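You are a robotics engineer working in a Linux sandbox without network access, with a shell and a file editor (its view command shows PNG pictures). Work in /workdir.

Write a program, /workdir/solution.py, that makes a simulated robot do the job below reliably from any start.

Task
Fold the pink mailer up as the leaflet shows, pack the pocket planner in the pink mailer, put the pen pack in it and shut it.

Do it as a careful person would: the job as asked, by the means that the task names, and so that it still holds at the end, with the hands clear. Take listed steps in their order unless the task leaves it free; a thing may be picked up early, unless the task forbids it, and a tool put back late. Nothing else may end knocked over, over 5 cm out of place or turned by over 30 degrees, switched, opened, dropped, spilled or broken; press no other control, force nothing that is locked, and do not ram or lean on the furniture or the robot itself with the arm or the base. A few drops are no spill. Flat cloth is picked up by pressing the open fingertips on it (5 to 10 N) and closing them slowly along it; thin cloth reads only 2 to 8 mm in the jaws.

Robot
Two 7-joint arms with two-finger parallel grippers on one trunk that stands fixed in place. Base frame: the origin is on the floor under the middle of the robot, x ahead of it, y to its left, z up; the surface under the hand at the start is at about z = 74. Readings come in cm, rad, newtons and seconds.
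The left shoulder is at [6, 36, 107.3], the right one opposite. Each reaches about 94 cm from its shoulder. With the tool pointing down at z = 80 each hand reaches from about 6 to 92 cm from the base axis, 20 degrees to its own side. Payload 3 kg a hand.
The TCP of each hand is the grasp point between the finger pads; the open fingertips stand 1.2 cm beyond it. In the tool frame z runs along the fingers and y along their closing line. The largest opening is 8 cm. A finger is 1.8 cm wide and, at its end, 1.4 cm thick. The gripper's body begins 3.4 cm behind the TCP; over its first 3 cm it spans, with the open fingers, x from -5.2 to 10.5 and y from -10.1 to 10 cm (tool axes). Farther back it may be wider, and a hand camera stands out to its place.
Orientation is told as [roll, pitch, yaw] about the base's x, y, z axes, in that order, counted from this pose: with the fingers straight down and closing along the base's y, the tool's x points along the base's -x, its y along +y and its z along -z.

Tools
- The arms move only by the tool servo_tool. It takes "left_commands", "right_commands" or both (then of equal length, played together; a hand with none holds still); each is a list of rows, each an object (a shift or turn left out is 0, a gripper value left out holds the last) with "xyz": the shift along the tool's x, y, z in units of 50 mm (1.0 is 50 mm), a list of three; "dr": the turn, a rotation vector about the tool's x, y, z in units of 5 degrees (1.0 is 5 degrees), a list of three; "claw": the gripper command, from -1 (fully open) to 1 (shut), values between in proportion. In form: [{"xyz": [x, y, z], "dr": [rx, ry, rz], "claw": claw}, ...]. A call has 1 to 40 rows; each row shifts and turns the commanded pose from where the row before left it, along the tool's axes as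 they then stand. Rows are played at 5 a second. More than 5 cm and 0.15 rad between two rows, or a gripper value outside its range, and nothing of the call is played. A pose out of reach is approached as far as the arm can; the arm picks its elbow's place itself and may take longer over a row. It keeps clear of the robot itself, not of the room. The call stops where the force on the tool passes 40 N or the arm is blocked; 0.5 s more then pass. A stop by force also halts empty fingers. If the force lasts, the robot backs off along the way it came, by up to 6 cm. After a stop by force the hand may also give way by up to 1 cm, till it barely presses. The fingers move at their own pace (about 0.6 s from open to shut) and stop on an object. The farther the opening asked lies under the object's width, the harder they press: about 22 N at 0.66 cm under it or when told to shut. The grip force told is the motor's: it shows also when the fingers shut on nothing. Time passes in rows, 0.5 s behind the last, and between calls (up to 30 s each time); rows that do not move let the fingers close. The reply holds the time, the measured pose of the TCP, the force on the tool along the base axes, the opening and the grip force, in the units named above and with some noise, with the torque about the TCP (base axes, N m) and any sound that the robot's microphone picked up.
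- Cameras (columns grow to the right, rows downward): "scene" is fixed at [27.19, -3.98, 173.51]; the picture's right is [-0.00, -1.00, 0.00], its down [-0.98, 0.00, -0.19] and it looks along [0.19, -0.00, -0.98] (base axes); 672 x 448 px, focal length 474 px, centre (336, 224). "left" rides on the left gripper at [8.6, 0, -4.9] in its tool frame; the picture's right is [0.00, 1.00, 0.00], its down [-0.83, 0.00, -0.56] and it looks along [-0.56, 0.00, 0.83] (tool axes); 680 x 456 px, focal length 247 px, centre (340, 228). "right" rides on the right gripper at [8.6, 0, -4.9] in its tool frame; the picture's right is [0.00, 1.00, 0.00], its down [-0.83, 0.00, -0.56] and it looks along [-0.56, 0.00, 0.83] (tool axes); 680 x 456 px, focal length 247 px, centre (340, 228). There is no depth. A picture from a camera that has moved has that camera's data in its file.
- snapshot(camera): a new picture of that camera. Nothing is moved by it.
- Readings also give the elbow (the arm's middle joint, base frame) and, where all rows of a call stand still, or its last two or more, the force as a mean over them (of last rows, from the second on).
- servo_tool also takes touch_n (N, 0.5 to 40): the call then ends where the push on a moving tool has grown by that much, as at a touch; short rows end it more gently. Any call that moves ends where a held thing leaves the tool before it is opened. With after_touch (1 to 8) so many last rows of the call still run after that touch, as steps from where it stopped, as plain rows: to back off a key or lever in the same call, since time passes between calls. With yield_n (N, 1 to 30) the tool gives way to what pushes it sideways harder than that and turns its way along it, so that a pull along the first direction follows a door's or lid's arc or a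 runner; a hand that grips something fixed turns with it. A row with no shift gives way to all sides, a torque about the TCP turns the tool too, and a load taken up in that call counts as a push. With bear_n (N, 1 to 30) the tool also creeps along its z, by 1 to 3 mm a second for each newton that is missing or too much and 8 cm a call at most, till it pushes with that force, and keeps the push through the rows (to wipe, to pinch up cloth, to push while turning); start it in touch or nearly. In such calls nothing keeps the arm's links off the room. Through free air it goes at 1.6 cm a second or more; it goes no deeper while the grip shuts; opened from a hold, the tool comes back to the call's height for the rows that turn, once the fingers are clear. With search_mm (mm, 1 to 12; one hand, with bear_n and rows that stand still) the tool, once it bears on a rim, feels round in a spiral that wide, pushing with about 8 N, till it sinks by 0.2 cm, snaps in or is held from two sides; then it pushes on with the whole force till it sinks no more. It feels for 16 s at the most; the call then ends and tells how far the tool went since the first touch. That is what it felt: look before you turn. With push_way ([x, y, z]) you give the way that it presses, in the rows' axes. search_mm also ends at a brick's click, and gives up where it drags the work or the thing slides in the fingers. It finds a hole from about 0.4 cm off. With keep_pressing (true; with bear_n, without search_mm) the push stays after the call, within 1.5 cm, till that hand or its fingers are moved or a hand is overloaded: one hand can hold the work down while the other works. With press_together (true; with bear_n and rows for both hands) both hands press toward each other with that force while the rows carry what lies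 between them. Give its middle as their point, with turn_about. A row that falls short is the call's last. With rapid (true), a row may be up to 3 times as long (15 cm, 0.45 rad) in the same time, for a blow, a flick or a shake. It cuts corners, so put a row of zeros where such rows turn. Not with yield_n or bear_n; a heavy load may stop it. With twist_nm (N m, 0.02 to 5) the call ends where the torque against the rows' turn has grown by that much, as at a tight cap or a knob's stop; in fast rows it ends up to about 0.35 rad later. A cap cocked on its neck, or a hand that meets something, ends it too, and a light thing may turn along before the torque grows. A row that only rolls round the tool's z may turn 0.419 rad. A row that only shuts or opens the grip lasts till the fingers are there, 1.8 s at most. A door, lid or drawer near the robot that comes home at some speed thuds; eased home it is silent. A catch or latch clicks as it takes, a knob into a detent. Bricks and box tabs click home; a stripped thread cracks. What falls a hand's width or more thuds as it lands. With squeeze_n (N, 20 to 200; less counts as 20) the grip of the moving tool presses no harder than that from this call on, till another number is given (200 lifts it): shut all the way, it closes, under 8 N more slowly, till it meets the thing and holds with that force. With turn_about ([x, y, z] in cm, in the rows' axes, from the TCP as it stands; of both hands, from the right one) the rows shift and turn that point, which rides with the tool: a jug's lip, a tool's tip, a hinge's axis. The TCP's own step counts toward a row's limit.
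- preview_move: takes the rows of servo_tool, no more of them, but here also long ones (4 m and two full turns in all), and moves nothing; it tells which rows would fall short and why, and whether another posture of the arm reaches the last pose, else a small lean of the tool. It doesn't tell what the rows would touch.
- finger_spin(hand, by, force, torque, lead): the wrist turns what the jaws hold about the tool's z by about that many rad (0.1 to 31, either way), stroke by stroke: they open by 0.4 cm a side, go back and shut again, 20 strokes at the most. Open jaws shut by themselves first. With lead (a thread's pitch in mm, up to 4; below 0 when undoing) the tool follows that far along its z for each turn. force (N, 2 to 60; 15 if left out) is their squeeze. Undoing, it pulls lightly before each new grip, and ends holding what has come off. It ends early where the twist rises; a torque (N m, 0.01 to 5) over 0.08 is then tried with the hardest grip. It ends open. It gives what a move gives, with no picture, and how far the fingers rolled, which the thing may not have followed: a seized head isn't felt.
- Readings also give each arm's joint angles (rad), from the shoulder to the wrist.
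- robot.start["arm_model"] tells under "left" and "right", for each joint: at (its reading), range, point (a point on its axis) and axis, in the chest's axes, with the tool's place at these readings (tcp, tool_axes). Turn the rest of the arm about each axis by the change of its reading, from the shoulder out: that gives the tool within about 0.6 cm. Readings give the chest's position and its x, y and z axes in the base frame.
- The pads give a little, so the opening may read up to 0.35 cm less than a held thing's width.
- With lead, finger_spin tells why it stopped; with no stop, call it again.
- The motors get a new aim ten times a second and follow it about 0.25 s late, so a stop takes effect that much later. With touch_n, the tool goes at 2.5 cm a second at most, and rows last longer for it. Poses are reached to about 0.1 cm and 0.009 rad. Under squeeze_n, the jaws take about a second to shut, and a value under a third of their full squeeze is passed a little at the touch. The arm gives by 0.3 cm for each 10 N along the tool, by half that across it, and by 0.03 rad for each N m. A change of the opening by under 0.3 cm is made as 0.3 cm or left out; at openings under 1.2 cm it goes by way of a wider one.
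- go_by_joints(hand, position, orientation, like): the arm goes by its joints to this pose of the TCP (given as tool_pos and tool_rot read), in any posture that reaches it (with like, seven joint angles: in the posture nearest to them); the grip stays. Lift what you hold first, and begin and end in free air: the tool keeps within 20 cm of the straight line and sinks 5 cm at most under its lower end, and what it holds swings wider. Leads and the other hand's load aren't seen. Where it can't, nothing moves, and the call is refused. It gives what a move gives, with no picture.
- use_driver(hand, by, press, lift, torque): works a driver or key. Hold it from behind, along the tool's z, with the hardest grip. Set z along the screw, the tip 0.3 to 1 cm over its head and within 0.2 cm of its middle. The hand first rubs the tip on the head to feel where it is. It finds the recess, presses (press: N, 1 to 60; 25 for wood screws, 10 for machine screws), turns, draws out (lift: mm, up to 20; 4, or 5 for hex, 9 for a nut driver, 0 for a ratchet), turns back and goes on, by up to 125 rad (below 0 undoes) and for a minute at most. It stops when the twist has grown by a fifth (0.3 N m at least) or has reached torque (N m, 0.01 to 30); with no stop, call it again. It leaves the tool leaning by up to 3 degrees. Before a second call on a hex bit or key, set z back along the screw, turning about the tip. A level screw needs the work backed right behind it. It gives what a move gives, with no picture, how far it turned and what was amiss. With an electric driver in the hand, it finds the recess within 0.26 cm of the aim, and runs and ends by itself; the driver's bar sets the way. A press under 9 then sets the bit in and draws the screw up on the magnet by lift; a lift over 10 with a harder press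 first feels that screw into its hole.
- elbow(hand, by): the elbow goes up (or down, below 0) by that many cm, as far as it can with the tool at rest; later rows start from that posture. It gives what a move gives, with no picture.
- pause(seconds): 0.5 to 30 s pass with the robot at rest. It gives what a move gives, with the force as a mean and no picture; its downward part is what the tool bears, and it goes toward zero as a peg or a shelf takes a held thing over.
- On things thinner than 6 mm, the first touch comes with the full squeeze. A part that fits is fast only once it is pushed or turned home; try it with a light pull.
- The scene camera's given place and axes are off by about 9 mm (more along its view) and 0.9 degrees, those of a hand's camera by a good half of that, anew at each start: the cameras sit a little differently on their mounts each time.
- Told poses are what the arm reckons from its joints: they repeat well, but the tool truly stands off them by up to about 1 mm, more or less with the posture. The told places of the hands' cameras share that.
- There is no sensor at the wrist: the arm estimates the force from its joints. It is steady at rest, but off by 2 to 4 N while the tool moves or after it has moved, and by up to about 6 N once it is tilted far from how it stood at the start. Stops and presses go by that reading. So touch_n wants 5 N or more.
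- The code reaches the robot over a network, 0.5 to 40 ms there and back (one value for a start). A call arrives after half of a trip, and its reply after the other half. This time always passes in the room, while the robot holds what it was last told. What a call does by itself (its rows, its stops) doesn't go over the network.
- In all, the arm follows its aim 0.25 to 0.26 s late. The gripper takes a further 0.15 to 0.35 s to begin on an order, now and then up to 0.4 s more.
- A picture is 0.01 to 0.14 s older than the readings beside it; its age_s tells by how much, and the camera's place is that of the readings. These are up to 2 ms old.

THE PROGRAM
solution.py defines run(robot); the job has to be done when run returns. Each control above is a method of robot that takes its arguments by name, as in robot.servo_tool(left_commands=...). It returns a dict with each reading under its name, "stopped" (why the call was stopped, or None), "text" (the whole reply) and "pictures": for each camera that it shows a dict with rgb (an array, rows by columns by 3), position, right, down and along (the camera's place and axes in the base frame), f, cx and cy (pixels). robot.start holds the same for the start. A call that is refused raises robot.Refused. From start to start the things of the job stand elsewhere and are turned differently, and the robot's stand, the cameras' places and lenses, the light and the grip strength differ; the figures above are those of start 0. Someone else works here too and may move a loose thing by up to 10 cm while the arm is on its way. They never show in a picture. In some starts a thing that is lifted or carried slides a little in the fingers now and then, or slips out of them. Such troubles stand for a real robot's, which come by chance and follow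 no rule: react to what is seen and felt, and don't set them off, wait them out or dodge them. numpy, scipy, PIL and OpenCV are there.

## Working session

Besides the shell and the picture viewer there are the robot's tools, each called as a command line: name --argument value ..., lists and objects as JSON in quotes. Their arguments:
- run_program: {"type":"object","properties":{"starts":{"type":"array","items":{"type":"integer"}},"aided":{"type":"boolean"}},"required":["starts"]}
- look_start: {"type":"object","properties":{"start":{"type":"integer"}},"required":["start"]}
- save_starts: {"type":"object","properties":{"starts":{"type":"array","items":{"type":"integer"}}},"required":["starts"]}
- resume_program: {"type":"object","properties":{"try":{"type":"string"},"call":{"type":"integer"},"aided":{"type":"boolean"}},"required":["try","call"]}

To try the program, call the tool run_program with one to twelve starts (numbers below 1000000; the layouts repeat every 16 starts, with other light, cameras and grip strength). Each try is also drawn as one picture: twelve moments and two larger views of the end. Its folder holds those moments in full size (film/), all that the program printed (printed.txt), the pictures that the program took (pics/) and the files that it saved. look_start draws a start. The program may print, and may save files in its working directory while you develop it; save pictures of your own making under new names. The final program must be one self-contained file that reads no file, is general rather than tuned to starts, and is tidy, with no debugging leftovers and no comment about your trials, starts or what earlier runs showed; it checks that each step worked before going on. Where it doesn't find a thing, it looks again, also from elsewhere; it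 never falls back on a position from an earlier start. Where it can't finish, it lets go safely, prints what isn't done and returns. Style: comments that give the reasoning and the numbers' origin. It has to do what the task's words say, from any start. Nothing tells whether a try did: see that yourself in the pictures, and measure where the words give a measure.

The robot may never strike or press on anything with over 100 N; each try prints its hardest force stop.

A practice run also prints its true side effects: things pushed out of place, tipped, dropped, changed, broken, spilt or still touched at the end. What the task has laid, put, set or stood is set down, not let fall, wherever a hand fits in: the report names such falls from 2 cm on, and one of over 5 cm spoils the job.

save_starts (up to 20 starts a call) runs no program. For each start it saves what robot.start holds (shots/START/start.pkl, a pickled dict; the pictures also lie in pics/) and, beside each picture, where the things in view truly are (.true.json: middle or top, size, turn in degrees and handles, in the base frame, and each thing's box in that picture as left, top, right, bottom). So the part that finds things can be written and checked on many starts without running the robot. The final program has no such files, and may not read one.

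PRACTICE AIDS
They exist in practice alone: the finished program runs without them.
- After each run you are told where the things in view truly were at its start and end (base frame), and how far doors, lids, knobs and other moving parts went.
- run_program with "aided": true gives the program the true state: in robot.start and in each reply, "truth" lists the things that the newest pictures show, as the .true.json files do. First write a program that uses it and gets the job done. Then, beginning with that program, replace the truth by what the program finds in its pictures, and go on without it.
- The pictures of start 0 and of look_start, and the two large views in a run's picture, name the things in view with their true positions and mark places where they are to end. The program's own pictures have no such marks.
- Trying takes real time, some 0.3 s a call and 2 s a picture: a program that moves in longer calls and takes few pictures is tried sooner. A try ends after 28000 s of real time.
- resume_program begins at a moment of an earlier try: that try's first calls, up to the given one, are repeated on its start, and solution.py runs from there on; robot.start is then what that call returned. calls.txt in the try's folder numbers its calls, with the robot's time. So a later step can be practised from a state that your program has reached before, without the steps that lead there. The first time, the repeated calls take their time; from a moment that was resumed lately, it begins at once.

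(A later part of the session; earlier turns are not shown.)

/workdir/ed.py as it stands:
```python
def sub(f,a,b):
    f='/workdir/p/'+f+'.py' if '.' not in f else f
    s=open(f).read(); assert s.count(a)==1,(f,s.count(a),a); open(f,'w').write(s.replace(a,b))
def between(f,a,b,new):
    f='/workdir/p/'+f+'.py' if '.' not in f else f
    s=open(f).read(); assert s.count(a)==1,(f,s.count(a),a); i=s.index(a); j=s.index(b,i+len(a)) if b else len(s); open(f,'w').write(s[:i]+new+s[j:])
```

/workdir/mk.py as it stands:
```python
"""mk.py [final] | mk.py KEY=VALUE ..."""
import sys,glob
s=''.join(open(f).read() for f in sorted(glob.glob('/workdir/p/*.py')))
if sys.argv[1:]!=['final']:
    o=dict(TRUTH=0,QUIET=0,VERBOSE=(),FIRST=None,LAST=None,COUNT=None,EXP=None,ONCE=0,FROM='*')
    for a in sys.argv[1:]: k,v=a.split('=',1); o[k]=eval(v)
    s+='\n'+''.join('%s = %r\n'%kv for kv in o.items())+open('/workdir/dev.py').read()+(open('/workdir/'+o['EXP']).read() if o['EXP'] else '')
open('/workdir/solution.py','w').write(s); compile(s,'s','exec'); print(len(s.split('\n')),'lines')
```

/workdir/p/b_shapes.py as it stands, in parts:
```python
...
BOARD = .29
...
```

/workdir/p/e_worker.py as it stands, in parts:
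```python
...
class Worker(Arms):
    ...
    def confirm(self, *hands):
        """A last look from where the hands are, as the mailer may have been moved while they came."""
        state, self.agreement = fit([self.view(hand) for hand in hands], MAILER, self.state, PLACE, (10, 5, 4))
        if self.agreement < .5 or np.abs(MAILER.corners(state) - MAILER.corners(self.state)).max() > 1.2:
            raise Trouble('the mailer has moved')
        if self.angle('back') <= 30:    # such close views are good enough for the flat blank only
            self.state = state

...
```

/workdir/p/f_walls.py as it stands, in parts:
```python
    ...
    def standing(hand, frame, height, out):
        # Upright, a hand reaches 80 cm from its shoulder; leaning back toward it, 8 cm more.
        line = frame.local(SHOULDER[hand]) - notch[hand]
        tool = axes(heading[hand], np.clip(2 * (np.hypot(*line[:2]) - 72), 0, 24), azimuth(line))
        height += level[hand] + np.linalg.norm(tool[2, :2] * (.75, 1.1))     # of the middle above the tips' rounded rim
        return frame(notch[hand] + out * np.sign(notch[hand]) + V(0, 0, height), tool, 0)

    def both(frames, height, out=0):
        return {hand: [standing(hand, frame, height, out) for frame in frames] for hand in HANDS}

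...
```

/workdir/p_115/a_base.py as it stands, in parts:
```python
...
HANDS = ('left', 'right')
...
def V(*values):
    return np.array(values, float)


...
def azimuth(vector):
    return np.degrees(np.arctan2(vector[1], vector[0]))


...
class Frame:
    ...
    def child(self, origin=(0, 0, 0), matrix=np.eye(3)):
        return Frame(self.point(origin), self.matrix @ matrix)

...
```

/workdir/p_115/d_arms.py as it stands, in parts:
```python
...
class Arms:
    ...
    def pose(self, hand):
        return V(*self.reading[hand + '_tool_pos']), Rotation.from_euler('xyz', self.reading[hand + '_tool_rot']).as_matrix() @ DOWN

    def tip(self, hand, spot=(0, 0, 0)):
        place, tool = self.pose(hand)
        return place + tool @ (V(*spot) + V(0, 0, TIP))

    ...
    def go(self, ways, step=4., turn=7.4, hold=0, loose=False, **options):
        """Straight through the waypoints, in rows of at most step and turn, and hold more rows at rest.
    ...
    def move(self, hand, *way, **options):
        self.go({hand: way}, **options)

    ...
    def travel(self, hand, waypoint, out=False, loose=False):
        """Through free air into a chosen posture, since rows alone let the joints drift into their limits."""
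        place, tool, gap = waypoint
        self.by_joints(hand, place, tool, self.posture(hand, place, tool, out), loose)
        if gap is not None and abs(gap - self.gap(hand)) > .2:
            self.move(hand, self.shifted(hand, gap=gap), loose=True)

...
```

```bash
cd /workdir && sed -n 1,140p p/f_walls.py; cat dev.py | head -120
```

```text
# ---------------------------------------------------------------- the flat blank
# A crease springs back by 35 to 55 degrees, more the farther it is bent, and eases while it is held. So every panel is
# bent well past where it is to stay and kept there for some seconds.
# A finger is 1.8 wide and 1.4 thick, which gives the .9 and .7 in the moves below. The arm gives 1 cm to 25 N.

# The blank is worked with its front wall toward the left hand, and the box with its front away from the robot: each hand
# then has one side to itself, and the lid leans back toward the robot, clear of the leaflet.
FLAT_YAW, WALL_YAW, PACK_YAW = 178, 97, 90
TOE = V(-.9, 0, 0)      # the edge of the fingertips that faces away from the camera


def survey(bot):
    """Sets the cameras right and sees how much room the leaflet and the items' tray leave."""
    bot.park('right')
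    bot.depth = free_depth([bot.find_blank(), *bot.calibrate()])
    tray = np.mean([bot.find_item(item)['y'] for item in (PLANNER, PENS)])
    bot.left = np.clip(tray + 41.5, 18, 22)     # the blank's radius, the tray's, and room for the right hand's camera


def site(bot, room, inward=0):
    """Where to work: 55 cm out suits both arms, if that leaves this much room before the leaflet."""
    return V(min(55, bot.depth - room), bot.left - inward)


def flat_site(bot, yaw, *touched):
    """The blank's frame at the site: its edge 2 cm from the leaflet at least, and the spots that a hand touches 9 cm."""
    ahead = [MAILER.corners({'x': 0, 'y': 0, 'yaw': yaw})[:, 0].max() + 2] + [(Rz(yaw) @ spot)[0] + 9 for spot in touched]
    return on_table(*site(bot, max(ahead) - (Rz(yaw) @ MIDDLE)[0]), yaw).child(-MIDDLE)


def expect(bot, panel, low, high):
    if not low <= bot.angle(panel) <= high:
        raise Trouble(f'{panel} stands at {bot.angle(panel):.0f} degrees')


def slide_blank(bot, turn):
    """One stroke: the shut hands stand in two opposite notches of the blank, bring it to the site and turn it there."""
    yaw, strokes = bot.state['yaw'], []
    for s in (1, -1):
        notches = V(-14.6 * s, -7.2, 0), V(8.85 * s, 22.7, 0)   # beside a front ear and beside the tuck, 3 mm clear
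        for left, right in (notches, notches[::-1]):
            # Beyond these slants of the line between the hands, one arm comes in the other's way.
            slant = wrap(yaw + azimuth(left - right) - 90)
            part = np.clip(slant + turn, -68, 45) - slant
            if -72 <= slant <= 49:
                strokes.append((abs(part) - .05 * abs(slant + part + 10), part, {'left': left, 'right': right}))
    _, part, notch = max(strokes, key=lambda stroke: stroke[0])
    frames = [bot.box] + [flat_site(bot, yaw + angle, *notch.values()) for angle in span(0, part, 5)]
    heading = {hand: min((0, 180), key=lambda choice: max(twist(hand, frame(notch[hand], axes(choice))) for frame in frames))
               for hand in HANDS}

    def standing(hand, frame, height, out):
        # Upright, a hand reaches 80 cm from its shoulder; leaning back toward it, 8 cm more.
        line = frame.local(SHOULDER[hand]) - notch[hand]
        tool = axes(heading[hand], np.clip(2 * (np.hypot(*line[:2]) - 72), 0, 24), azimuth(line))
        height += level[hand] + np.linalg.norm(tool[2, :2] * (.75, 1.1))     # of the middle above the tips' rounded rim
        return frame(notch[hand] + out * np.sign(notch[hand]) + V(0, 0, height), tool, 0)

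    def both(frames, height, out=0):
        return {hand: [standing(hand, frame, height, out) for frame in frames] for hand in HANDS}

    level = dict.fromkeys(HANDS, 0)
    for hand in HANDS:
        bot.travel(hand, both(frames[:1], 12)[hand][0])
    bot.confirm(*HANDS)
    frames[0] = bot.box
    # Between jamming on the table and riding over the board lie less than 2 mm, which is as much as an arm's own error.
    # So the hands feel for the table first, and slowly, as it is hard.
    bot.go(both(frames[:1], 1))
    bot.go(both(frames[:1], .25), step=.4)
    for hand in HANDS:
        below = standing(hand, frames[0], -.25, 0)
        bot.move(hand, below, step=.06, touch_n=6, loose=True)
        level[hand] = np.clip(bot.pose(hand)[0][2] - below[0][2] - .25, -.18, .12)
        bot.move(hand, standing(hand, frames[0], .11, 0))
    # A finger that catches on the table ends the stroke early, and the next stroke goes on from there.
    bot.go(both(frames[1:], .11), step=.7, loose=True)
    yaw = azimuth(bot.tip('left') - bot.tip('right')) - azimuth(notch['left'] - notch['right'])
    bot.state.update(zip('xy', bot.tip('left') - Rz(yaw) @ notch['left']), yaw=yaw)
    bot.go(both([bot.box], .4, 1), step=.5)
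    bot.go(both([bot.box], 12, 1))


def lay_out(bot):
    for _ in range(7):
        bot.park('right')
        bot.look('left', panels=['front', 'back'])
        turn = wrap(FLAT_YAW - bot.state['yaw'])
        if bot.angle('back') > 30 or abs(turn) < 6 and np.linalg.norm(bot.box.origin - flat_site(bot, FLAT_YAW).origin) < 2.5:
            return
        slide_blank(bot, turn)
    raise Trouble('the blank does not come to the site')


def hold_down(bot, spot, lean, force):
    """The open right hand presses the blank on the table, leaning away from where the left one works."""
    tool, place = axes(90, lean), V(*spot, BOARD + .9 * sin(lean))
    bot.move('right', bot.box(place + V(0, 0, 8), tool, 6))
    bot.press('right', lambda up: bot.box(place + V(0, 0, up), tool), force)


def lift_edge(bot):
    """Gets a finger under the front wall. One finger presses against the cut edge, which is all that friction needs to
    raise it by a centimetre. The hand then swivels, so that the other finger, which stands lower, takes the edge on.
    A finger's side holds the edge only at its very tip or above its bevel, .9 up."""
    hinge, width, bite, gap, lower = bot.box.child((0, -END, 0)), 5.75, .4, 6.5, .8
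    pusher, lifter = TOE - V(0, gap / 2 + .7, 0), TOE + V(0, gap / 2 + .7, -lower)

    def at(finger, angle, radius, up, roll, swivel, lean=-12):
        place = V(-finger[1], -radius * cos(angle), radius * sin(angle) + up)
        return hinge(place, Rz(swivel) @ Ry(-roll) @ axes(-90, lean), gap, finger)

    first, radius, sag, roll = np.degrees(1.08 / width), width, 0, np.degrees(lower / (gap + 1.4))
    if bot.angle('front') > first + 2:      # it stands high enough already
        bot.move('left', *[at(lifter, first, width + 2, up, roll, -2) for up in (5, 0)])
    else:
        bot.move('left', *[at(pusher, 0, width + .6, up, -4, 6) for up in (3, .5)])
        bot.move('left', at(pusher, 0, width + .6, -.1, -4, 6), at(pusher, 0, width - bite, -.05, -4, 6), step=.25)
        bot.move('left', *[at(pusher, 8 * t, width - bite, 0, 5 * t - 4, 6) for t in (.25, .5, .75, 1)])
        # Where the finger has come to tells the edge's true radius, and how far the arm sags under its load.
        reached = hinge.local(bot.tip('left', pusher))
        radius, sag = np.hypot(*reached[1:]) - bite - .08, (width - bite) * sin(8) - reached[2]
        bot.move('left', *[at(pusher, first, radius, sag, *key) for key in ((1, 6), (roll, 6), (roll, 3), (roll, 1), (roll, -1))])
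    way = []
    for angle in span(first, 55, 2.5):
        fade = np.interp(angle, (30, 50), (1, 0))
        way.append(at(lifter, angle, radius + np.interp(angle, (25, 45), (-.15, .15)), sag * fade, roll * fade,
                      np.interp(angle, (first, first + 6), (-2, -9)) * fade, np.interp(angle, (20, 55), (-12, 40))))
    bot.move('left', *way, turn=5.2)


def raise_front(bot):
    def behind_wall(first, last):
        return [bot.box((0, -END - 4.8 * cos(a) - HALF * sin(a), HALF + 4.8 * sin(a) - HALF * cos(a)), axes(-90, 40), None, TOE)
                for a in span(first, last, 5)]

    lay_out(bot)
    if bot.angle('front') > 58 or bot.angle('back') > 30:


# ---- development hooks
import pickle, time
np.set_printoptions(precision=2, suppress=True, linewidth=200)
KEY = {'front wall': 'front', 'back wall': 'back', 'lid': 'lid', 'tuck flap': 'tuck'}
for _s, _n in ((1, 'right'), (-1, 'left')):
    KEY.update({f'{_n} {a}': (b, _s) for a, b in (('front ear', 'front ear'), ('back ear', 'back ear'), ('outer wall', 'outer'), ('wall top', 'top'), ('inner wall', 'inner'), ('lid wing', 'wing'))})
def short(k): return k[0].upper() if isinstance(k, str) else {'front ear': 'f', 'back ear': 'b', 'outer': 'O', 'top': 'T', 'inner': 'I', 'wing': 'W'}[k[0]] + '+-'[k[1] < 0]
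Plain = Worker
class Worker(Plain):
    def __init__(s, robot):
        if 'arm_model' not in robot.start: robot.start['arm_model'] = pickle.load(open('/workdir/shots/1/start.pkl', 'rb'))['arm_model']
        super().__init__(robot); s.T = {}; s.n = 0; s.note(); s.step = ''; s.was = {}; globals()['BOT'] = s
    def note(s):
        for t in s.reading.get('truth') or []:
            o = s.T.get(t['name']); s.T[t['name']] = t
            if o and t['name'] in ('pocket planner', 'pen pack') and not .5 < s.gap('right') < 6.4 and np.linalg.norm(V(*o['centre']) - t['centre']) > .5: print('  MOVED', s.n, t['name'], o['centre'], t['centre'])
    def call(s, tool, **a):
        try: super().call(tool, **a)
        except Trouble as e: print('  REFUSED', s.n, e, *[V(*v) if isinstance(v, list) and tool != 'servo_tool' else '' for v in a.values()], V(*s.reading[a.get('hand', 'left') + '_joint angles'])); raise
        s.n += 1; s.note(); r = s.reading
        notes = [l[:130] for l in r['text'].split('\n') if l and not any(k in l.split(':')[0] for k in ('time_s', 'tool_pos', 'tool_rot', 'wrist_force', 'mean force', 'torque', 'finger_gap', 'grip_force', 'joint angles', 'elbow', 'chest', 'joints allow', 'stops so far', 'stopped in'))] if tool != 'snapshot' else []
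        if r['stopped'] and not ('left the tool' in r['stopped'] and 'side wall' in s.step): notes.append('STOP ' + r['stopped'][:90])
        if notes: print('  NOTE', s.n, *notes)
        if VERBOSE and any(v in s.step for v in VERBOSE) and tool == 'servo_tool' and s.T: s.tell()
    def true(s):
        if 'pink mailer' not in s.T: return None
        m = s.T['pink mailer']; st = {'x': m['centre'][0], 'y': m['centre'][1], 'yaw': m['yaw']}
        P = [t for n, t in s.T.items() if 'axis' in t and n[12:] in ('front wall', 'back wall', 'left outer wall', 'right outer wall')]
        if P: st['yaw'] += np.clip(np.mean([(azimuth(t['axis']) - m['yaw'] + 45) % 90 - 45 for t in P]), -.5, .5)
        return st | {KEY[n[12:]]: t['now'] for n, t in s.T.items() if n[12:] in KEY}
    def changes(s):
        t = s.true(); out = ' '.join('%s=%.0f' % (short(k), v) for k, v in t.items() if k in KEY.values() and abs(v - s.was.get(k, 0)) > 2.5)
        s.was.update({k: v for k, v in t.items() if abs(v - s.was.get(k, 0)) > 2.5}); return out
    def tell(s):
        f = lambda v, d=1: '[' + ' '.join('%.*f' % (d, x) for x in v) + ']'; m = s.T['pink mailer']
        print('   #%d' % s.n, *['%s%s F%s g%.2f' % (h[0].upper(), f(s.box.local(s.tip(h))), f(s.box.matrix.T @ s.reading[h + '_wrist_force'], 0), s.gap(h)) for h in HANDS], 'M%s %.0f t%s' % (f(s.box.local(m['centre'])), wrap(m['yaw'] - s.state['yaw']), m['tilt']), s.changes(), *s.items())
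    def items(s):
        n = s.step[12:]
        if n not in s.T: return []
        t = s.T[n]; p, R = s.pose('right'); return ['I', s.box.local(t['centre']).round(1), '%.0f t%s' % (wrap(2 * (t['yaw'] - s.state['yaw'])) / 2, t['tilt']), 'hand', (R.T @ (t['centre'] - p)).round(1)]
    def view(s, hand):
        v = super().view(hand)
        if s.T: pickle.dump(dict(picture=v.picture | {'rgb': cv2.imencode('.png', v.picture['rgb'])[1]}, clear=np.packbits(v.clear), hand=hand, mount=s.mounts[hand].copy(), truth=s.true(), T=s.T, prior=dict(s.state), step=s.step, n=s.n), open('view%03d.pkl' % s.n, 'wb'))
        v.n = s.n; return v
    def recognise(s, views, panels=()):
        prior = dict(s.state); ok = super().recognise(views, panels); t = s.true()
        if t:
            pickle.dump(dict(views=[v.n for v in views], panels=list(panels), prior=prior, truth=t, step=s.step), open('look%03d.pkl' % s.n, 'wb'))
            e = V(s.state['x'] - t['x'], s.state['y'] - t['y'], wrap(s.state['yaw'] - t['yaw']) / 5); bad = ['%s %.0f/%.0f' % (short(k), s.angle(k), t.get(k, 0)) for k in panels if abs(s.angle(k) - t.get(k, 0)) > 4]
            if not QUIET and (not ok or np.abs(e).max() > .25 or bad): print('  look', s.n, ok, e, *bad)
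            if TRUTH == 1 or TRUTH == 2 and (not ok or np.abs(e).max() > .6 or any(abs(s.angle(k) - t.get(k, 0)) > 9 for k in panels)):
                if TRUTH == 2: print('  OVERRIDE', s.n, ok, '%.2f' % s.agreement, e, *bad)
                s.state.update({k: t[k] for k in ('x', 'y', 'yaw', *panels) if k in t}); return True
        return ok
    def confirm(s, *hands):
        try: super().confirm(*hands)
        finally:
            t = s.true()
            if t:
                e = V(s.state['x'] - t['x'], s.state['y'] - t['y'], wrap(s.state['yaw'] - t['yaw']) / 5)
                if s.agreement < .62 or not QUIET and np.abs(e).max() > .25: print('  confirm', s.n, '%.2f' % s.agreement, e)
                if TRUTH == 1: s.state.update({k: t[k] for k in ('x', 'y', 'yaw')})
_droop, _item = droop, spot_item
def droop(view, item, frame, spot):
    st = _droop(view, item, frame, spot); print('  droop', BOT.n, st); return st
def spot_item(view, item, ground):
    st = _item(view, item, ground); t = BOT.T.get(item.name)
    print('  item', BOT.n, item.name, *([(V(st['x'], st['y'], st['z']) - t['centre']).round(1), '%.0f' % (wrap(2 * (st['yaw'] - t['yaw'])) / 2)] if st and t else [st])); return st
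def traced(name, step):
    def go(bot, *a):
        bot.step = name; n = bot.n + 1
        try: step(bot, *a)
        finally:
            print('%s #%d-%d' % (name, n, bot.n), bot.changes() if bot.T else '', *(['depth', bot.depth, bot.left, bot.mounts['left'], bot.mounts['right']] if step is survey else []))
            if 'packing' in name and bot.T: print('  ', *['%s %s %.0f t%s' % (n, bot.box.local(bot.T[n]['centre']), wrap(2 * (bot.T[n]['yaw'] - bot.state['yaw'])) / 2, bot.T[n]['tilt']) for n in ('pocket planner', 'pen pack') if n in bot.T])
            pickle.dump({k: getattr(bot, k) for k in ('state', 'mounts', 'depth', 'left', 'holder', 'aim')}, open('bot%03d.pkl' % bot.n, 'wb'))
    return go
ALL = [(n, traced(n, f), *a) for n, f, *a in STEPS]
_run, _print = run, print
def print(*a):
    with open('trace.txt', 'a') as f: _print(*a, file=f)
    if str(a[0]).startswith(('Trouble', 'Not done', 'The mailer', '  OVERRIDE')): _print(*[str(x)[:110] for x in a])
def run(robot):
    import glob, re, os
    global STEPS
    first, t = 0, robot.start['time_s']
    if t > 1:
        for d in sorted(glob.glob('/workdir/runs/' + FROM))[::-1]:
            for f in glob.glob(d + '/bot*.pkl'):
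                n = int(f[-7:-4]); L = [l.split() for l in open(d + '/calls.txt') if l.split()[0] == str(n)] if os.path.exists(d + '/calls.txt') else []
                if L and abs(float(L[0][1]) - t) < .11:
                    old = pickle.load(open(f, 'rb'))
                    if all(np.linalg.norm(old['aim'][h][0] - robot.start[h + '_tool_pos']) < 2 for h in HANDS): break
            else: continue
            break
        else: raise SystemError('no saved state')
        lines = open(d + ('/trace.txt' if os.path.exists(d + '/trace.txt') else '/printed.txt')).read().split('\n')
        i = [k for k, l in enumerate(lines) if re.match(r'\w.* #\d+-%d( |$)' % n, l)][0]
        name = lines[i].split(' #')[0]; again = any(l.startswith('Trouble while ' + name) for l in lines[i + 1:i + 3])
        first = [x[0] for x in ALL].index(name) + (not again) if FIRST is None else FIRST
        _init = Worker.__init__
        def _again(s, robot): _init(s, robot); s.__dict__.update(old); s.n = n
        Worker.__init__ = _again; print('resumed', f, first)
    STEPS = ALL[first:first + COUNT if COUNT else LAST]
    if COUNT or LAST:
        def once(bot, *a): raise SystemError('end')
        STEPS.append(('end', once))
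    try: _run(robot)
    except SystemError: pass
if ONCE:
    def stand_back(bot): raise SystemError('first trouble')
```

```bash
cd /workdir && cat p/h_run.py; diff p_115/f_walls.py p/f_walls.py
```

```text
# ---------------------------------------------------------------- the job

STEPS = [('finding the things', survey), ('raising the front wall', raise_front), ('raising the back wall', raise_back),
         ('creasing the walls', crease_walls),
         ('folding the left back ear', fold_ear, 'left', 1), ('folding the left front ear', fold_ear, 'left', -1),
         ('folding the right back ear', fold_ear, 'right', 1), ('folding the right front ear', fold_ear, 'right', -1),
         ('folding the left side wall', roll_side, 'left'), ('folding the right side wall', roll_side, 'right'),
         ('setting the box by the tray', set_for_packing),
         ('bending the wings', start_wings), ('creasing the wings', crease_wings), ('folding the tuck', fold_tuck),
         ('packing the pocket planner', Packing(PLANNER, 3.8, (0, .45, 2.85), 17, 8, BOARD)),
         ('packing the pen pack', Packing(PENS, 3.3, (.3, .8, 3.6), 0, 13.5, BOARD + PLANNER.size[2])),
         ('raising the lid', raise_lid), ('shutting the lid', shut)]


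def stand_back(bot):
    """Lets go of everything and draws both hands out along their fingers."""
    bot.holder = None
    for hand in HANDS:
        if bot.tip(hand)[2] < TABLE + 23:
            bot.move(hand, bot.shifted(hand, gap=min(8, bot.gap(hand) + 2)), hold=1, loose=True)
            bot.move(hand, bot.shifted(hand, back=7), step=1.5, loose=True)
            bot.move(hand, bot.shifted(hand, up=max(0, TABLE + 25 - bot.tip(hand)[2])), step=2.5, loose=True)


def run(robot):
    bot = Worker(robot)
    for number, (name, step, *arguments) in enumerate(STEPS):
        for _ in range(4):
            try:
                step(bot, *arguments)
                break
            except Trouble as trouble:
                print(f'Trouble while {name}: {trouble}.')
                stand_back(bot)
        else:
            print('Not done:', ', '.join(left[0] for left in STEPS[number:]) + '.')
            return
    for hand in HANDS:
        bot.park(hand)
    print('The mailer is folded, packed and shut.')
17,18c17
<     bot.depth = free_depth(bot.find_blank())
<     bot.calibrate()
---
>     bot.depth = free_depth([bot.find_blank(), *bot.calibrate()])
79,82c78,83
<     bot.go(both(frames[1:], .11), step=.7)
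<     bot.go(both(frames[-1:], .4, 1), step=.5)
<     bot.go(both(frames[-1:], 12, 1))
<     bot.state.update(x=frames[-1].origin[0], y=frames[-1].origin[1], yaw=yaw + part)
---
>     # A finger that catches on the table ends the stroke early, and the next stroke goes on from there.
>     bot.go(both(frames[1:], .11), step=.7, loose=True)
>     yaw = azimuth(bot.tip('left') - bot.tip('right')) - azimuth(notch['left'] - notch['right'])
>     bot.state.update(zip('xy', bot.tip('left') - Rz(yaw) @ notch['left']), yaw=yaw)
>     bot.go(both([bot.box], .4, 1), step=.5)
>     bot.go(both([bot.box], 12, 1))
86c87
<     for _ in range(6):
---
>     for _ in range(7):
```

```bash
cd /workdir && python mk.py TRUTH=2 QUIET=0 "VERBOSE=('raising the front',)" LAST=2 ONCE=1
```

```text
1618 lines
```

run_program --starts '[303]' --aided true

```text
start 303: the program ran to its end; ended at 258 s after 183 calls; force stops 6, the hardest at 50 N; side effects: none; picture: runs/124_start303/film.png
truly, at the start (base frame, cm): pink mailer middle [57.6, -7.0, 74.1], turned 64.0 degrees; pocket planner middle [59.1, -39.6, 75.2], turned -66.0 degrees; pink mailer inside top [57.3, -6.8, 74.3], turned 64.0 degrees; pen pack middle [68.1, -35.9, 75.2], turned -71.0 degrees; pink mailer right back ear middle [55.0, 6.4, 74.1], turned to 0.0 degrees (shut 90.0, open 0.0); pink mailer right lid wing middle [47.0, 9.1, 74.1], turned to 0.0 degrees (shut 90.0, open 0.0); pink mailer right wall top middle [64.2, 6.6, 74.1], turned to 0.0 degrees (shut 90.0, open 0.0); pink mailer right outer wall middle [62.8, 3.7, 74.1], turned to -0.0 degrees (shut 90.0, open 0.0); pink mailer right inner wall middle [65.6, 9.5, 74.1], turned to 0.0 degrees (shut 90.0, open 0.0); pink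 mailer back wall middle [50.1, -3.3, 74.1], turned to -0.0 degrees (shut 90.0, open 0.0); pink mailer lid middle [42.7, 0.2, 74.1], turned to -0.0 degrees (shut 90.0, open 0.0); pink mailer right front ear middle [69.8, -0.7, 74.1], turned to -0.0 degrees (shut 90.0, open 0.0); pink mailer left inner wall middle [49.7, -23.4, 74.1], turned to 0.0 degrees (shut 90.0, open 0.0); pink mailer left wall top middle [51.1, -20.5, 74.1], turned to 0.0 degrees (shut 90.0, open 0.0); pink mailer tuck flap middle [35.7, 3.6, 74.1], turned to -0.0 degrees (shut 90.0, open 0.0); pink mailer front wall middle [65.1, -10.6, 74.1], turned to 0.0 degrees (shut 90.0, open 0.0)
truly, at the end (base frame, cm): pink mailer middle [58.3, 18.5, 74.2], turned 93.0 degrees; pocket planner middle [59.1, -39.6, 75.2], turned -66.0 degrees; pink mailer inside top [57.9, 18.5, 74.3], turned 93.0 degrees; pen pack middle [68.1, -35.9, 75.2], turned -71.0 degrees; pink mailer right front ear middle [65.9, 29.9, 74.2], turned to -0.0 degrees (shut 90.0, open 0.0); pink mailer left lid wing middle [42.3, 7.7, 74.2], turned to 0.1 degrees (shut 90.0, open 0.0); pink mailer right wall top middle [57.4, 33.6, 74.2], turned to 0.1 degrees (shut 90.0, open 0.0); pink mailer right inner wall middle [57.2, 36.8, 74.2], turned to -0.0 degrees (shut 90.0, open 0.0); pink mailer right outer wall middle [57.6, 30.3, 74.2], turned to -0.0 degrees (shut 90.0, open 0.0); pink mailer tuck flap middle [34.0, 17.1, 74.2], turned to 0.0 degrees (shut 90.0, open 0.0); pink mailer lid middle [41.8, 17.5, 74.2], turned to -0.0 degrees (shut 90.0, open 0.0); pink mailer left back ear middle [50.8, 7.2, 74.2], turned to 0.0 degrees (shut 90.0, open 0.0); pink mailer front wall middle [66.6, 19.0, 74.2], turned to 0.0 degrees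 (shut 90.0, open 0.0); pink mailer right back ear middle [49.5, 28.9, 74.2], turned to 0.1 degrees (shut 90.0, open 0.0); pink mailer back wall middle [50.0, 18.0, 74.2], turned to -0.0 degrees (shut 90.0, open 0.0); pink mailer right lid wing middle [41.2, 27.4, 74.2], turned to 0.0 degrees (shut 90.0, open 0.0)
truly, parts that move: pink mailer right back ear turns from 90 (shut) to 0 (open) degrees: 0 at the start, 0 to 0.1 on the way, 0.1 at the end; pink mailer right lid wing turns from 90 (shut) to 0 (open) degrees: 0 at the start, 0 to 0 on the way, 0 at the end; pink mailer right wall top turns from 90 (shut) to 0 (open) degrees: 0 at the start, 0 to 0.1 on the way, 0.1 at the end; pink mailer right outer wall turns from 90 (shut) to 0 (open) degrees: -0 at the start, -0 to -0 on the way, -0 at the end; pink mailer right inner wall turns from 90 (shut) to 0 (open) degrees: 0 at the start, 0 to 0 on the way, -0 at the end; pink mailer back wall turns from 90 (shut) to 0 (open) degrees: -0 at the start, -0 to -0 on the way, -0 at the end; pink mailer lid turns from 90 (shut) to 0 (open) degrees: -0 at the start, -0 to -0 on the way, -0 at the end; pink mailer right front ear turns from 90 (shut) to 0 (open) degrees: -0 at the start, -0 to 0.1 on the way, -0 at the end
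Trouble while raising the front wall: the blank does not come to the site.
```

```bash
cd /workdir && cut -c1-190 runs/124_start303/trace.txt | head -75
```

```text
  item 29 pocket planner [-0.1 -0.2 -0. ] 0
  item 31 pen pack [-0.1 -0.1 -0. ] 0
finding the things #1-31  depth 89.5 18.0 [ 0.16  0.14  0.24 -0.08  0.11  0.05] [-0.19  0.67 -0.43 -0.1   0.03 -0.07]
   #37 L[8.8 22.7 12.0] F[0 1 0] g0.00 R[-26.0 1.3 30.0] F[0 -0 0] g7.99 M[0.2 -0.0 0.1] -0 t0 
   #39 L[8.8 22.7 12.0] F[1 0 -0] g0.00 R[-14.6 -7.2 12.1] F[-1 1 2] g0.00 M[0.2 -0.0 0.1] -0 t0 
   #42 L[8.8 22.6 1.0] F[-2 3 3] g0.00 R[-14.6 -7.2 1.0] F[-1 0 1] g0.00 M[0.1 -0.1 0.1] -0 t0 
   #43 L[8.8 22.7 0.3] F[-1 1 0] g0.00 R[-14.6 -7.3 0.3] F[-1 0 2] g0.00 M[0.1 -0.1 0.1] -0 t0 
  NOTE 44 STOP stopped in row 6 (left hand): the force on the tool changed by as much as was asked; the c
   #44 L[8.8 22.7 0.0] F[2 1 1] g0.00 R[-14.6 -7.2 0.3] F[-2 0 2] g0.00 M[0.1 -0.1 0.1] -0 t0 
   #45 L[8.8 22.7 0.1] F[-0 1 2] g0.00 R[-14.6 -7.2 0.3] F[-1 -0 2] g0.00 M[0.1 -0.1 0.1] -0 t0 
  NOTE 46 STOP stopped in row 9 (right hand): the force on the tool changed by as much as was asked; the 
   #46 L[8.8 22.7 0.1] F[-0 1 2] g0.00 R[-14.6 -7.2 0.0] F[-1 -0 2] g0.00 M[0.1 -0.1 0.1] -0 t0 
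   #47 L[8.8 22.7 0.1] F[0 1 2] g0.00 R[-14.6 -7.3 0.1] F[-1 -1 1] g0.00 M[0.1 -0.1 0.1] -0 t0 
   #48 L[27.1 32.4 0.2] F[0 2 1] g0.00 R[8.9 -0.9 0.0] F[-2 1 1] g0.00 M[22.0 8.9 0.2] 9 t0 
   #49 L[23.9 33.1 0.2] F[-0 2 -0] g0.00 R[11.4 -2.9 0.1] F[-1 -0 2] g0.00 M[22.7 9.0 0.2] 18 t0 
   #50 L[9.7 23.7 0.5] F[-1 3 -1] g0.00 R[-15.7 -8.3 0.4] F[0 -0 2] g0.00 M[-0.1 0.3 0.2] -1 t0 
   #51 L[9.7 23.6 12.0] F[-1 2 -1] g0.00 R[-15.7 -8.4 11.9] F[0 1 2] g0.00 M[-0.1 0.3 0.2] -1 t0 
   #54 L[9.7 23.6 12.0] F[0 2 -0] g0.00 R[-48.8 8.9 30.0] F[-1 0 1] g7.97 M[-0.1 0.3 0.2] -1 t0 
   #56 L[4.9 6.3 24.9] F[-0 3 0] g7.99 R[-48.8 8.9 30.0] F[-1 1 0] g7.97 M[-0.1 0.3 0.2] -1 t0 
   #59 L[14.6 -7.3 12.0] F[-0 2 1] g0.00 R[-48.6 7.7 30.0] F[-1 1 0] g7.97 M[0.2 -0.0 0.2] -0 t0 
   #62 L[14.6 -7.2 12.0] F[-2 1 2] g0.00 R[-8.8 22.7 12.0] F[-0 -1 0] g0.00 M[0.2 -0.0 0.2] -0 t0 
   #65 L[14.6 -7.2 1.0] F[1 2 1] g0.00 R[-8.8 22.7 1.0] F[-1 -0 1] g0.00 M[0.1 -0.1 0.2] -0 t0 
   #66 L[14.6 -7.2 0.2] F[1 1 1] g0.00 R[-8.8 22.7 0.2] F[-0 1 2] g0.00 M[0.1 -0.1 0.2] -0 t0 
  NOTE 67 STOP stopped in row 9 (left hand): the force on the tool changed by as much as was asked; the c
   #67 L[14.6 -7.2 0.1] F[1 2 1] g0.00 R[-8.8 22.7 0.2] F[-1 1 2] g0.00 M[0.1 -0.1 0.2] -0 t0 
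   #68 L[14.6 -7.2 0.2] F[-0 2 1] g0.00 R[-8.8 22.7 0.2] F[-0 1 2] g0.00 M[0.1 -0.1 0.2] -0 t0 
   #69 L[14.6 -7.2 0.2] F[-0 2 1] g0.00 R[-8.9 22.7 -0.3] F[-1 0 2] g0.00 M[0.1 -0.1 0.2] -0 t0 
   #70 L[14.6 -7.2 0.2] F[-0 2 1] g0.00 R[-8.8 22.7 -0.1] F[-2 0 1] g0.00 M[0.1 -0.1 0.2] -0 t0 
  NOTE 71 STOP stopped in row 12 (right hand): the force on the tool passed its limit at 46 N (the readin
   #71 L[17.4 -3.5 0.2] F[0 2 1] g0.00 R[-12.0 21.2 -0.1] F[-0 2 1] g0.00 M[1.3 1.0 0.2] 10 t0 
   #72 L[15.5 -8.2 0.4] F[2 2 -0] g0.00 R[-9.8 23.5 0.2] F[0 0 0] g0.00 M[-0.2 0.5 0.2] -2 t0 
   #73 L[15.6 -8.1 12.0] F[2 1 -0] g0.00 R[-9.8 23.5 11.8] F[0 -0 -0] g0.00 M[-0.2 0.5 0.2] -2 t0 
   #76 L[15.6 -8.1 12.0] F[2 2 1] g0.00 R[-47.9 17.0 30.0] F[1 -0 1] g7.99 M[-0.2 0.5 0.2] -2 t0 
   #78 L[5.1 5.4 24.9] F[0 2 -0] g7.99 R[-47.9 17.0 30.0] F[0 -0 1] g7.99 M[-0.2 0.5 0.2] -2 t0 
   #81 L[14.6 -7.2 12.0] F[-0 3 -1] g0.00 R[-47.9 15.2 30.0] F[0 -0 1] g7.99 M[0.2 -0.1 0.2] -0 t0 
   #84 L[14.6 -7.2 12.0] F[0 -1 2] g0.00 R[-8.8 22.7 12.1] F[0 0 1] g0.00 M[0.2 -0.1 0.2] -0 t0 
   #87 L[14.6 -7.2 1.0] F[1 1 0] g0.00 R[-8.9 22.6 1.0] F[-2 -0 1] g0.00 M[0.1 -0.1 0.2] -0 t0 
   #88 L[14.6 -7.2 0.3] F[-1 2 1] g0.00 R[-8.9 22.7 0.3] F[-1 -1 1] g0.00 M[0.1 -0.1 0.2] -0 t0 
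  NOTE 89 STOP stopped in row 8 (left hand): the force on the tool changed by as much as was asked; the c
   #89 L[14.6 -7.2 0.0] F[-1 2 3] g0.00 R[-8.9 22.7 0.3] F[-1 -1 1] g0.00 M[0.1 -0.1 0.2] -0 t0 
   #90 L[14.6 -7.2 0.1] F[-0 2 1] g0.00 R[-8.9 22.7 0.3] F[-1 -1 1] g0.00 M[0.1 -0.1 0.2] -0 t0 
   #91 L[14.6 -7.2 0.1] F[-0 1 1] g0.00 R[-8.9 22.7 -0.3] F[-0 0 1] g0.00 M[0.1 -0.1 0.2] -0 t0 
   #92 L[14.6 -7.2 0.1] F[-0 2 1] g0.00 R[-8.9 22.7 -0.1] F[-0 0 1] g0.00 M[0.1 -0.1 0.2] -0 t0 
  NOTE 93 STOP stopped in row 7 (right hand): the force on the tool passed its limit at 47 N (the reading
   #93 L[15.2 -7.2 0.2] F[3 2 1] g0.00 R[-9.3 22.3 0.0] F[0 2 2] g0.12 M[0.1 -0.1 0.2] 1 t0 
   #94 L[15.6 -8.2 0.3] F[-0 2 -1] g0.00 R[-9.9 23.3 0.2] F[1 -0 1] g0.00 M[-0.3 0.1 0.2] -1 t0 
   #95 L[15.7 -8.3 12.0] F[-1 2 1] g0.00 R[-9.8 23.3 11.8] F[0 1 1] g0.00 M[-0.3 0.1 0.2] -1 t0 
   #98 L[15.7 -8.3 11.9] F[1 2 1] g0.00 R[-47.9 16.8 30.0] F[-0 -0 1] g7.99 M[-0.3 0.1 0.2] -1 t0 
   #100 L[5.2 5.4 25.0] F[-1 -0 -0] g7.99 R[-47.9 16.8 30.0] F[-0 -0 1] g7.99 M[-0.3 0.1 0.2] -1 t0 
   #103 L[14.6 -7.2 12.0] F[0 2 -0] g0.00 R[-47.7 16.0 30.0] F[-1 -0 0] g7.99 M[0.2 -0.1 0.2] -0 t0 
   #106 L[14.6 -7.2 12.0] F[1 1 0] g0.00 R[-8.8 22.7 12.0] F[-0 0 2] g0.00 M[0.2 -0.1 0.2] -0 t0 
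   #109 L[14.6 -7.2 1.0] F[-0 2 0] g0.00 R[-8.8 22.7 1.0] F[0 -0 1] g0.00 M[0.1 -0.2 0.2] 0 t0 
   #110 L[14.6 -7.2 0.2] F[1 0 2] g0.00 R[-8.9 22.7 0.2] F[0 -0 2] g0.00 M[0.1 -0.2 0.2] 0 t0 
  NOTE 111 STOP stopped in row 8 (left hand): the force on the tool changed by as much as was asked; the c
   #111 L[14.6 -7.1 0.0] F[0 1 2] g0.00 R[-8.9 22.7 0.3] F[0 -0 2] g0.00 M[0.1 -0.2 0.2] 0 t0 
   #112 L[14.6 -7.3 0.1] F[1 2 0] g0.00 R[-8.9 22.7 0.3] F[0 -0 1] g0.00 M[0.1 -0.2 0.2] 0 t0 
   #113 L[14.6 -7.3 0.1] F[1 2 0] g0.00 R[-8.9 22.7 -0.3] F[0 -0 2] g0.00 M[0.1 -0.2 0.2] 0 t0 
   #114 L[14.6 -7.3 0.1] F[2 2 0] g0.00 R[-8.9 22.7 -0.1] F[0 -1 1] g0.00 M[0.1 -0.2 0.2] 0 t0 
  NOTE 115 STOP stopped in row 6 (right hand): the force on the tool passed its limit at 49 N (the reading
   #115 L[15.1 -7.2 0.2] F[1 1 2] g0.00 R[-9.2 22.6 0.1] F[-0 2 1] g0.00 M[0.1 -0.1 0.2] 0 t0 
   #116 L[15.6 -8.2 0.4] F[-0 2 2] g0.00 R[-9.8 23.3 0.1] F[1 1 0] g0.00 M[-0.3 0.3 0.2] -1 t0 
   #117 L[15.6 -8.2 12.0] F[1 -1 -0] g0.00 R[-9.9 23.4 11.7] F[1 0 1] g0.00 M[-0.3 0.3 0.2] -1 t0 
   #120 L[15.6 -8.2 12.0] F[0 2 -0] g0.00 R[-47.8 17.1 30.0] F[1 0 1] g7.99 M[-0.3 0.3 0.2] -1 t0 
   #122 L[5.2 5.4 24.9] F[2 0 -1] g7.99 R[-47.9 17.1 30.0] F[-0 0 2] g7.99 M[-0.3 0.3 0.2] -1 t0 
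   #125 L[14.6 -7.2 12.0] F[-0 3 0] g0.00 R[-47.5 16.1 30.0] F[-0 0 2] g7.99 M[0.2 -0.1 0.2] -0 t0 
   #128 L[14.6 -7.2 12.0] F[-1 3 -1] g0.00 R[-8.8 22.7 12.0] F[-2 -0 -0] g0.00 M[0.2 -0.1 0.2] -0 t0 
   #131 L[14.6 -7.2 1.0] F[-1 1 1] g0.00 R[-8.9 22.7 1.0] F[-1 1 1] g0.00 M[0.1 -0.2 0.2] -0 t0 
   #132 L[14.6 -7.2 0.2] F[-0 2 2] g0.00 R[-8.9 22.7 0.3] F[-1 0 2] g0.00 M[0.1 -0.2 0.2] -0 t0 
  NOTE 133 STOP stopped in row 9 (left hand): the force on the tool changed by as much as was asked; the c
   #133 L[14.6 -7.2 0.1] F[1 1 1] g0.00 R[-8.9 22.7 0.2] F[-1 0 2] g0.00 M[0.1 -0.2 0.2] -0 t0 
   #134 L[14.5 -7.2 0.1] F[-1 0 0] g0.00 R[-8.9 22.7 0.2] F[-1 0 2] g0.00 M[0.1 -0.2 0.2] -0 t0 
   #135 L[14.5 -7.2 0.1] F[-1 0 -0] g0.00 R[-8.9 22.7 -0.3] F[-0 0 1] g0.00 M[0.1 -0.2 0.2] -0 t0 
   #136 L[14.5 -7.2 0.1] F[-1 0 0] g0.00 R[-8.9 22.7 -0.1] F[1 0 1] g0.00 M[0.1 -0.2 0.2] -0 t0 
  NOTE 137 STOP stopped in row 6 (right hand): the force on the tool passed its limit at 45 N (the reading
   #137 L[15.0 -7.4 0.2] F[2 3 1] g0.00 R[-9.1 22.3 -0.1] F[3 7 -0] g0.00 M[0.1 -0.2 0.2] -0 t0 
```

```bash
cd /workdir && cp -r p p_123 && python - <<'E'
from ed import *
between('f_walls',"    level = dict.fromkeys(HANDS, 0)\n","    yaw = azimuth(bot.tip('left')",'''    def feel(hand, frame):
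        """The height that the hand reads where a slow touch ends; -.25 where there is nothing to touch."""
        below = standing(hand, frame, -.25)
        bot.move(hand, standing(hand, frame, 1))
        bot.move(hand, standing(hand, frame, .25), step=.4)
        bot.move(hand, below, step=.06, touch_n=6, loose=True)
        height = bot.pose(hand)[0][2] - below[0][2] - .25
        bot.move(hand, standing(hand, frame, 1))
        return height

    level = dict.fromkeys(HANDS, 0)
    for hand in HANDS:
        bot.travel(hand, standing(hand, frames[0], 12))
    bot.confirm(*HANDS)
    frames[0] = bot.box
    # Between jamming on the table and riding over the board lie less than 2 mm, which is as much as an arm's own error.
    # So the hands feel for the table first. Where a notch lies beyond the table's edge, the blank's top stands in for it.
    for hand in HANDS:
        for frame in (frames[0], frames[0].child(V(0, 0, BOARD) - .6 * notch[hand])):
            height = feel(hand, frame)
            if height > -.17:
                level[hand] = min(height, .12)
                break
    bot.go(both(frames[:1], 1))
    bot.go(both(frames[:1], .11), step=.3)
    # A finger that catches ends the stroke early, and the next stroke goes on from there.
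    bot.go(both(frames[1:], .11), step=.5, touch_n=15, loose=True)
''')
sub('f_walls',"def standing(hand, frame, height, out):","def standing(hand, frame, height, out=0):")
E
sed -n 36,100p p/f_walls.py; python mk.py TRUTH=2 QUIET=0 "VERBOSE=('raising the front',)" LAST=2 ONCE=1
```

```text
def slide_blank(bot, turn):
    """One stroke: the shut hands stand in two opposite notches of the blank, bring it to the site and turn it there."""
    yaw, strokes = bot.state['yaw'], []
    for s in (1, -1):
        notches = V(-14.6 * s, -7.2, 0), V(8.85 * s, 22.7, 0)   # beside a front ear and beside the tuck, 3 mm clear
        for left, right in (notches, notches[::-1]):
            # Beyond these slants of the line between the hands, one arm comes in the other's way.
            slant = wrap(yaw + azimuth(left - right) - 90)
            part = np.clip(slant + turn, -68, 45) - slant
            if -72 <= slant <= 49:
                strokes.append((abs(part) - .05 * abs(slant + part + 10), part, {'left': left, 'right': right}))
    _, part, notch = max(strokes, key=lambda stroke: stroke[0])
    frames = [bot.box] + [flat_site(bot, yaw + angle, *notch.values()) for angle in span(0, part, 5)]
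    heading = {hand: min((0, 180), key=lambda choice: max(twist(hand, frame(notch[hand], axes(choice))) for frame in frames))
               for hand in HANDS}

    def standing(hand, frame, height, out=0):
        # Upright, a hand reaches 80 cm from its shoulder; leaning back toward it, 8 cm more.
        line = frame.local(SHOULDER[hand]) - notch[hand]
        tool = axes(heading[hand], np.clip(2 * (np.hypot(*line[:2]) - 72), 0, 24), azimuth(line))
        height += level[hand] + np.linalg.norm(tool[2, :2] * (.75, 1.1))     # of the middle above the tips' rounded rim
        return frame(notch[hand] + out * np.sign(notch[hand]) + V(0, 0, height), tool, 0)

    def both(frames, height, out=0):
        return {hand: [standing(hand, frame, height, out) for frame in frames] for hand in HANDS}

    def feel(hand, frame):
        """The height that the hand reads where a slow touch ends; -.25 where there is nothing to touch."""
        below = standing(hand, frame, -.25)
        bot.move(hand, standing(hand, frame, 1))
        bot.move(hand, standing(hand, frame, .25), step=.4)
        bot.move(hand, below, step=.06, touch_n=6, loose=True)
        height = bot.pose(hand)[0][2] - below[0][2] - .25
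        bot.move(hand, standing(hand, frame, 1))
        return height

    level = dict.fromkeys(HANDS, 0)
    for hand in HANDS:
        bot.travel(hand, standing(hand, frames[0], 12))
    bot.confirm(*HANDS)
    frames[0] = bot.box
    # Between jamming on the table and riding over the board lie less than 2 mm, which is as much as an arm's own error.
    # So the hands feel for the table first. Where a notch lies beyond the table's edge, the blank's top stands in for it.
    for hand in HANDS:
        for frame in (frames[0], frames[0].child(V(0, 0, BOARD) - .6 * notch[hand])):
            height = feel(hand, frame)
            if height > -.17:
                level[hand] = min(height, .12)
                break
    bot.go(both(frames[:1], 1))
    bot.go(both(frames[:1], .11), step=.3)
    # A finger that catches ends the stroke early, and the next stroke goes on from there.
    bot.go(both(frames[1:], .11), step=.5, touch_n=15, loose=True)
    yaw = azimuth(bot.tip('left') - bot.tip('right')) - azimuth(notch['left'] - notch['right'])
    bot.state.update(zip('xy', bot.tip('left') - Rz(yaw) @ notch['left']), yaw=yaw)
    bot.go(both([bot.box], .4, 1), step=.5)
    bot.go(both([bot.box], 12, 1))


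def lay_out(bot):
    for _ in range(7):
        bot.park('right')
        bot.look('left', panels=['front', 'back'])
1629 lines
```

```bash
cd /workdir && python - <<'E'
from ed import *
sub('f_walls',"""the blank's top stands in for it.
    for hand in HANDS:""","""the blank's top stands in for it.
    bot.go(both(frames[:1], 1))
    for hand in HANDS:""")
E
python mk.py TRUTH=2 QUIET=0 "VERBOSE=('raising the front',)" LAST=2 ONCE=1
```

```text
1630 lines
```

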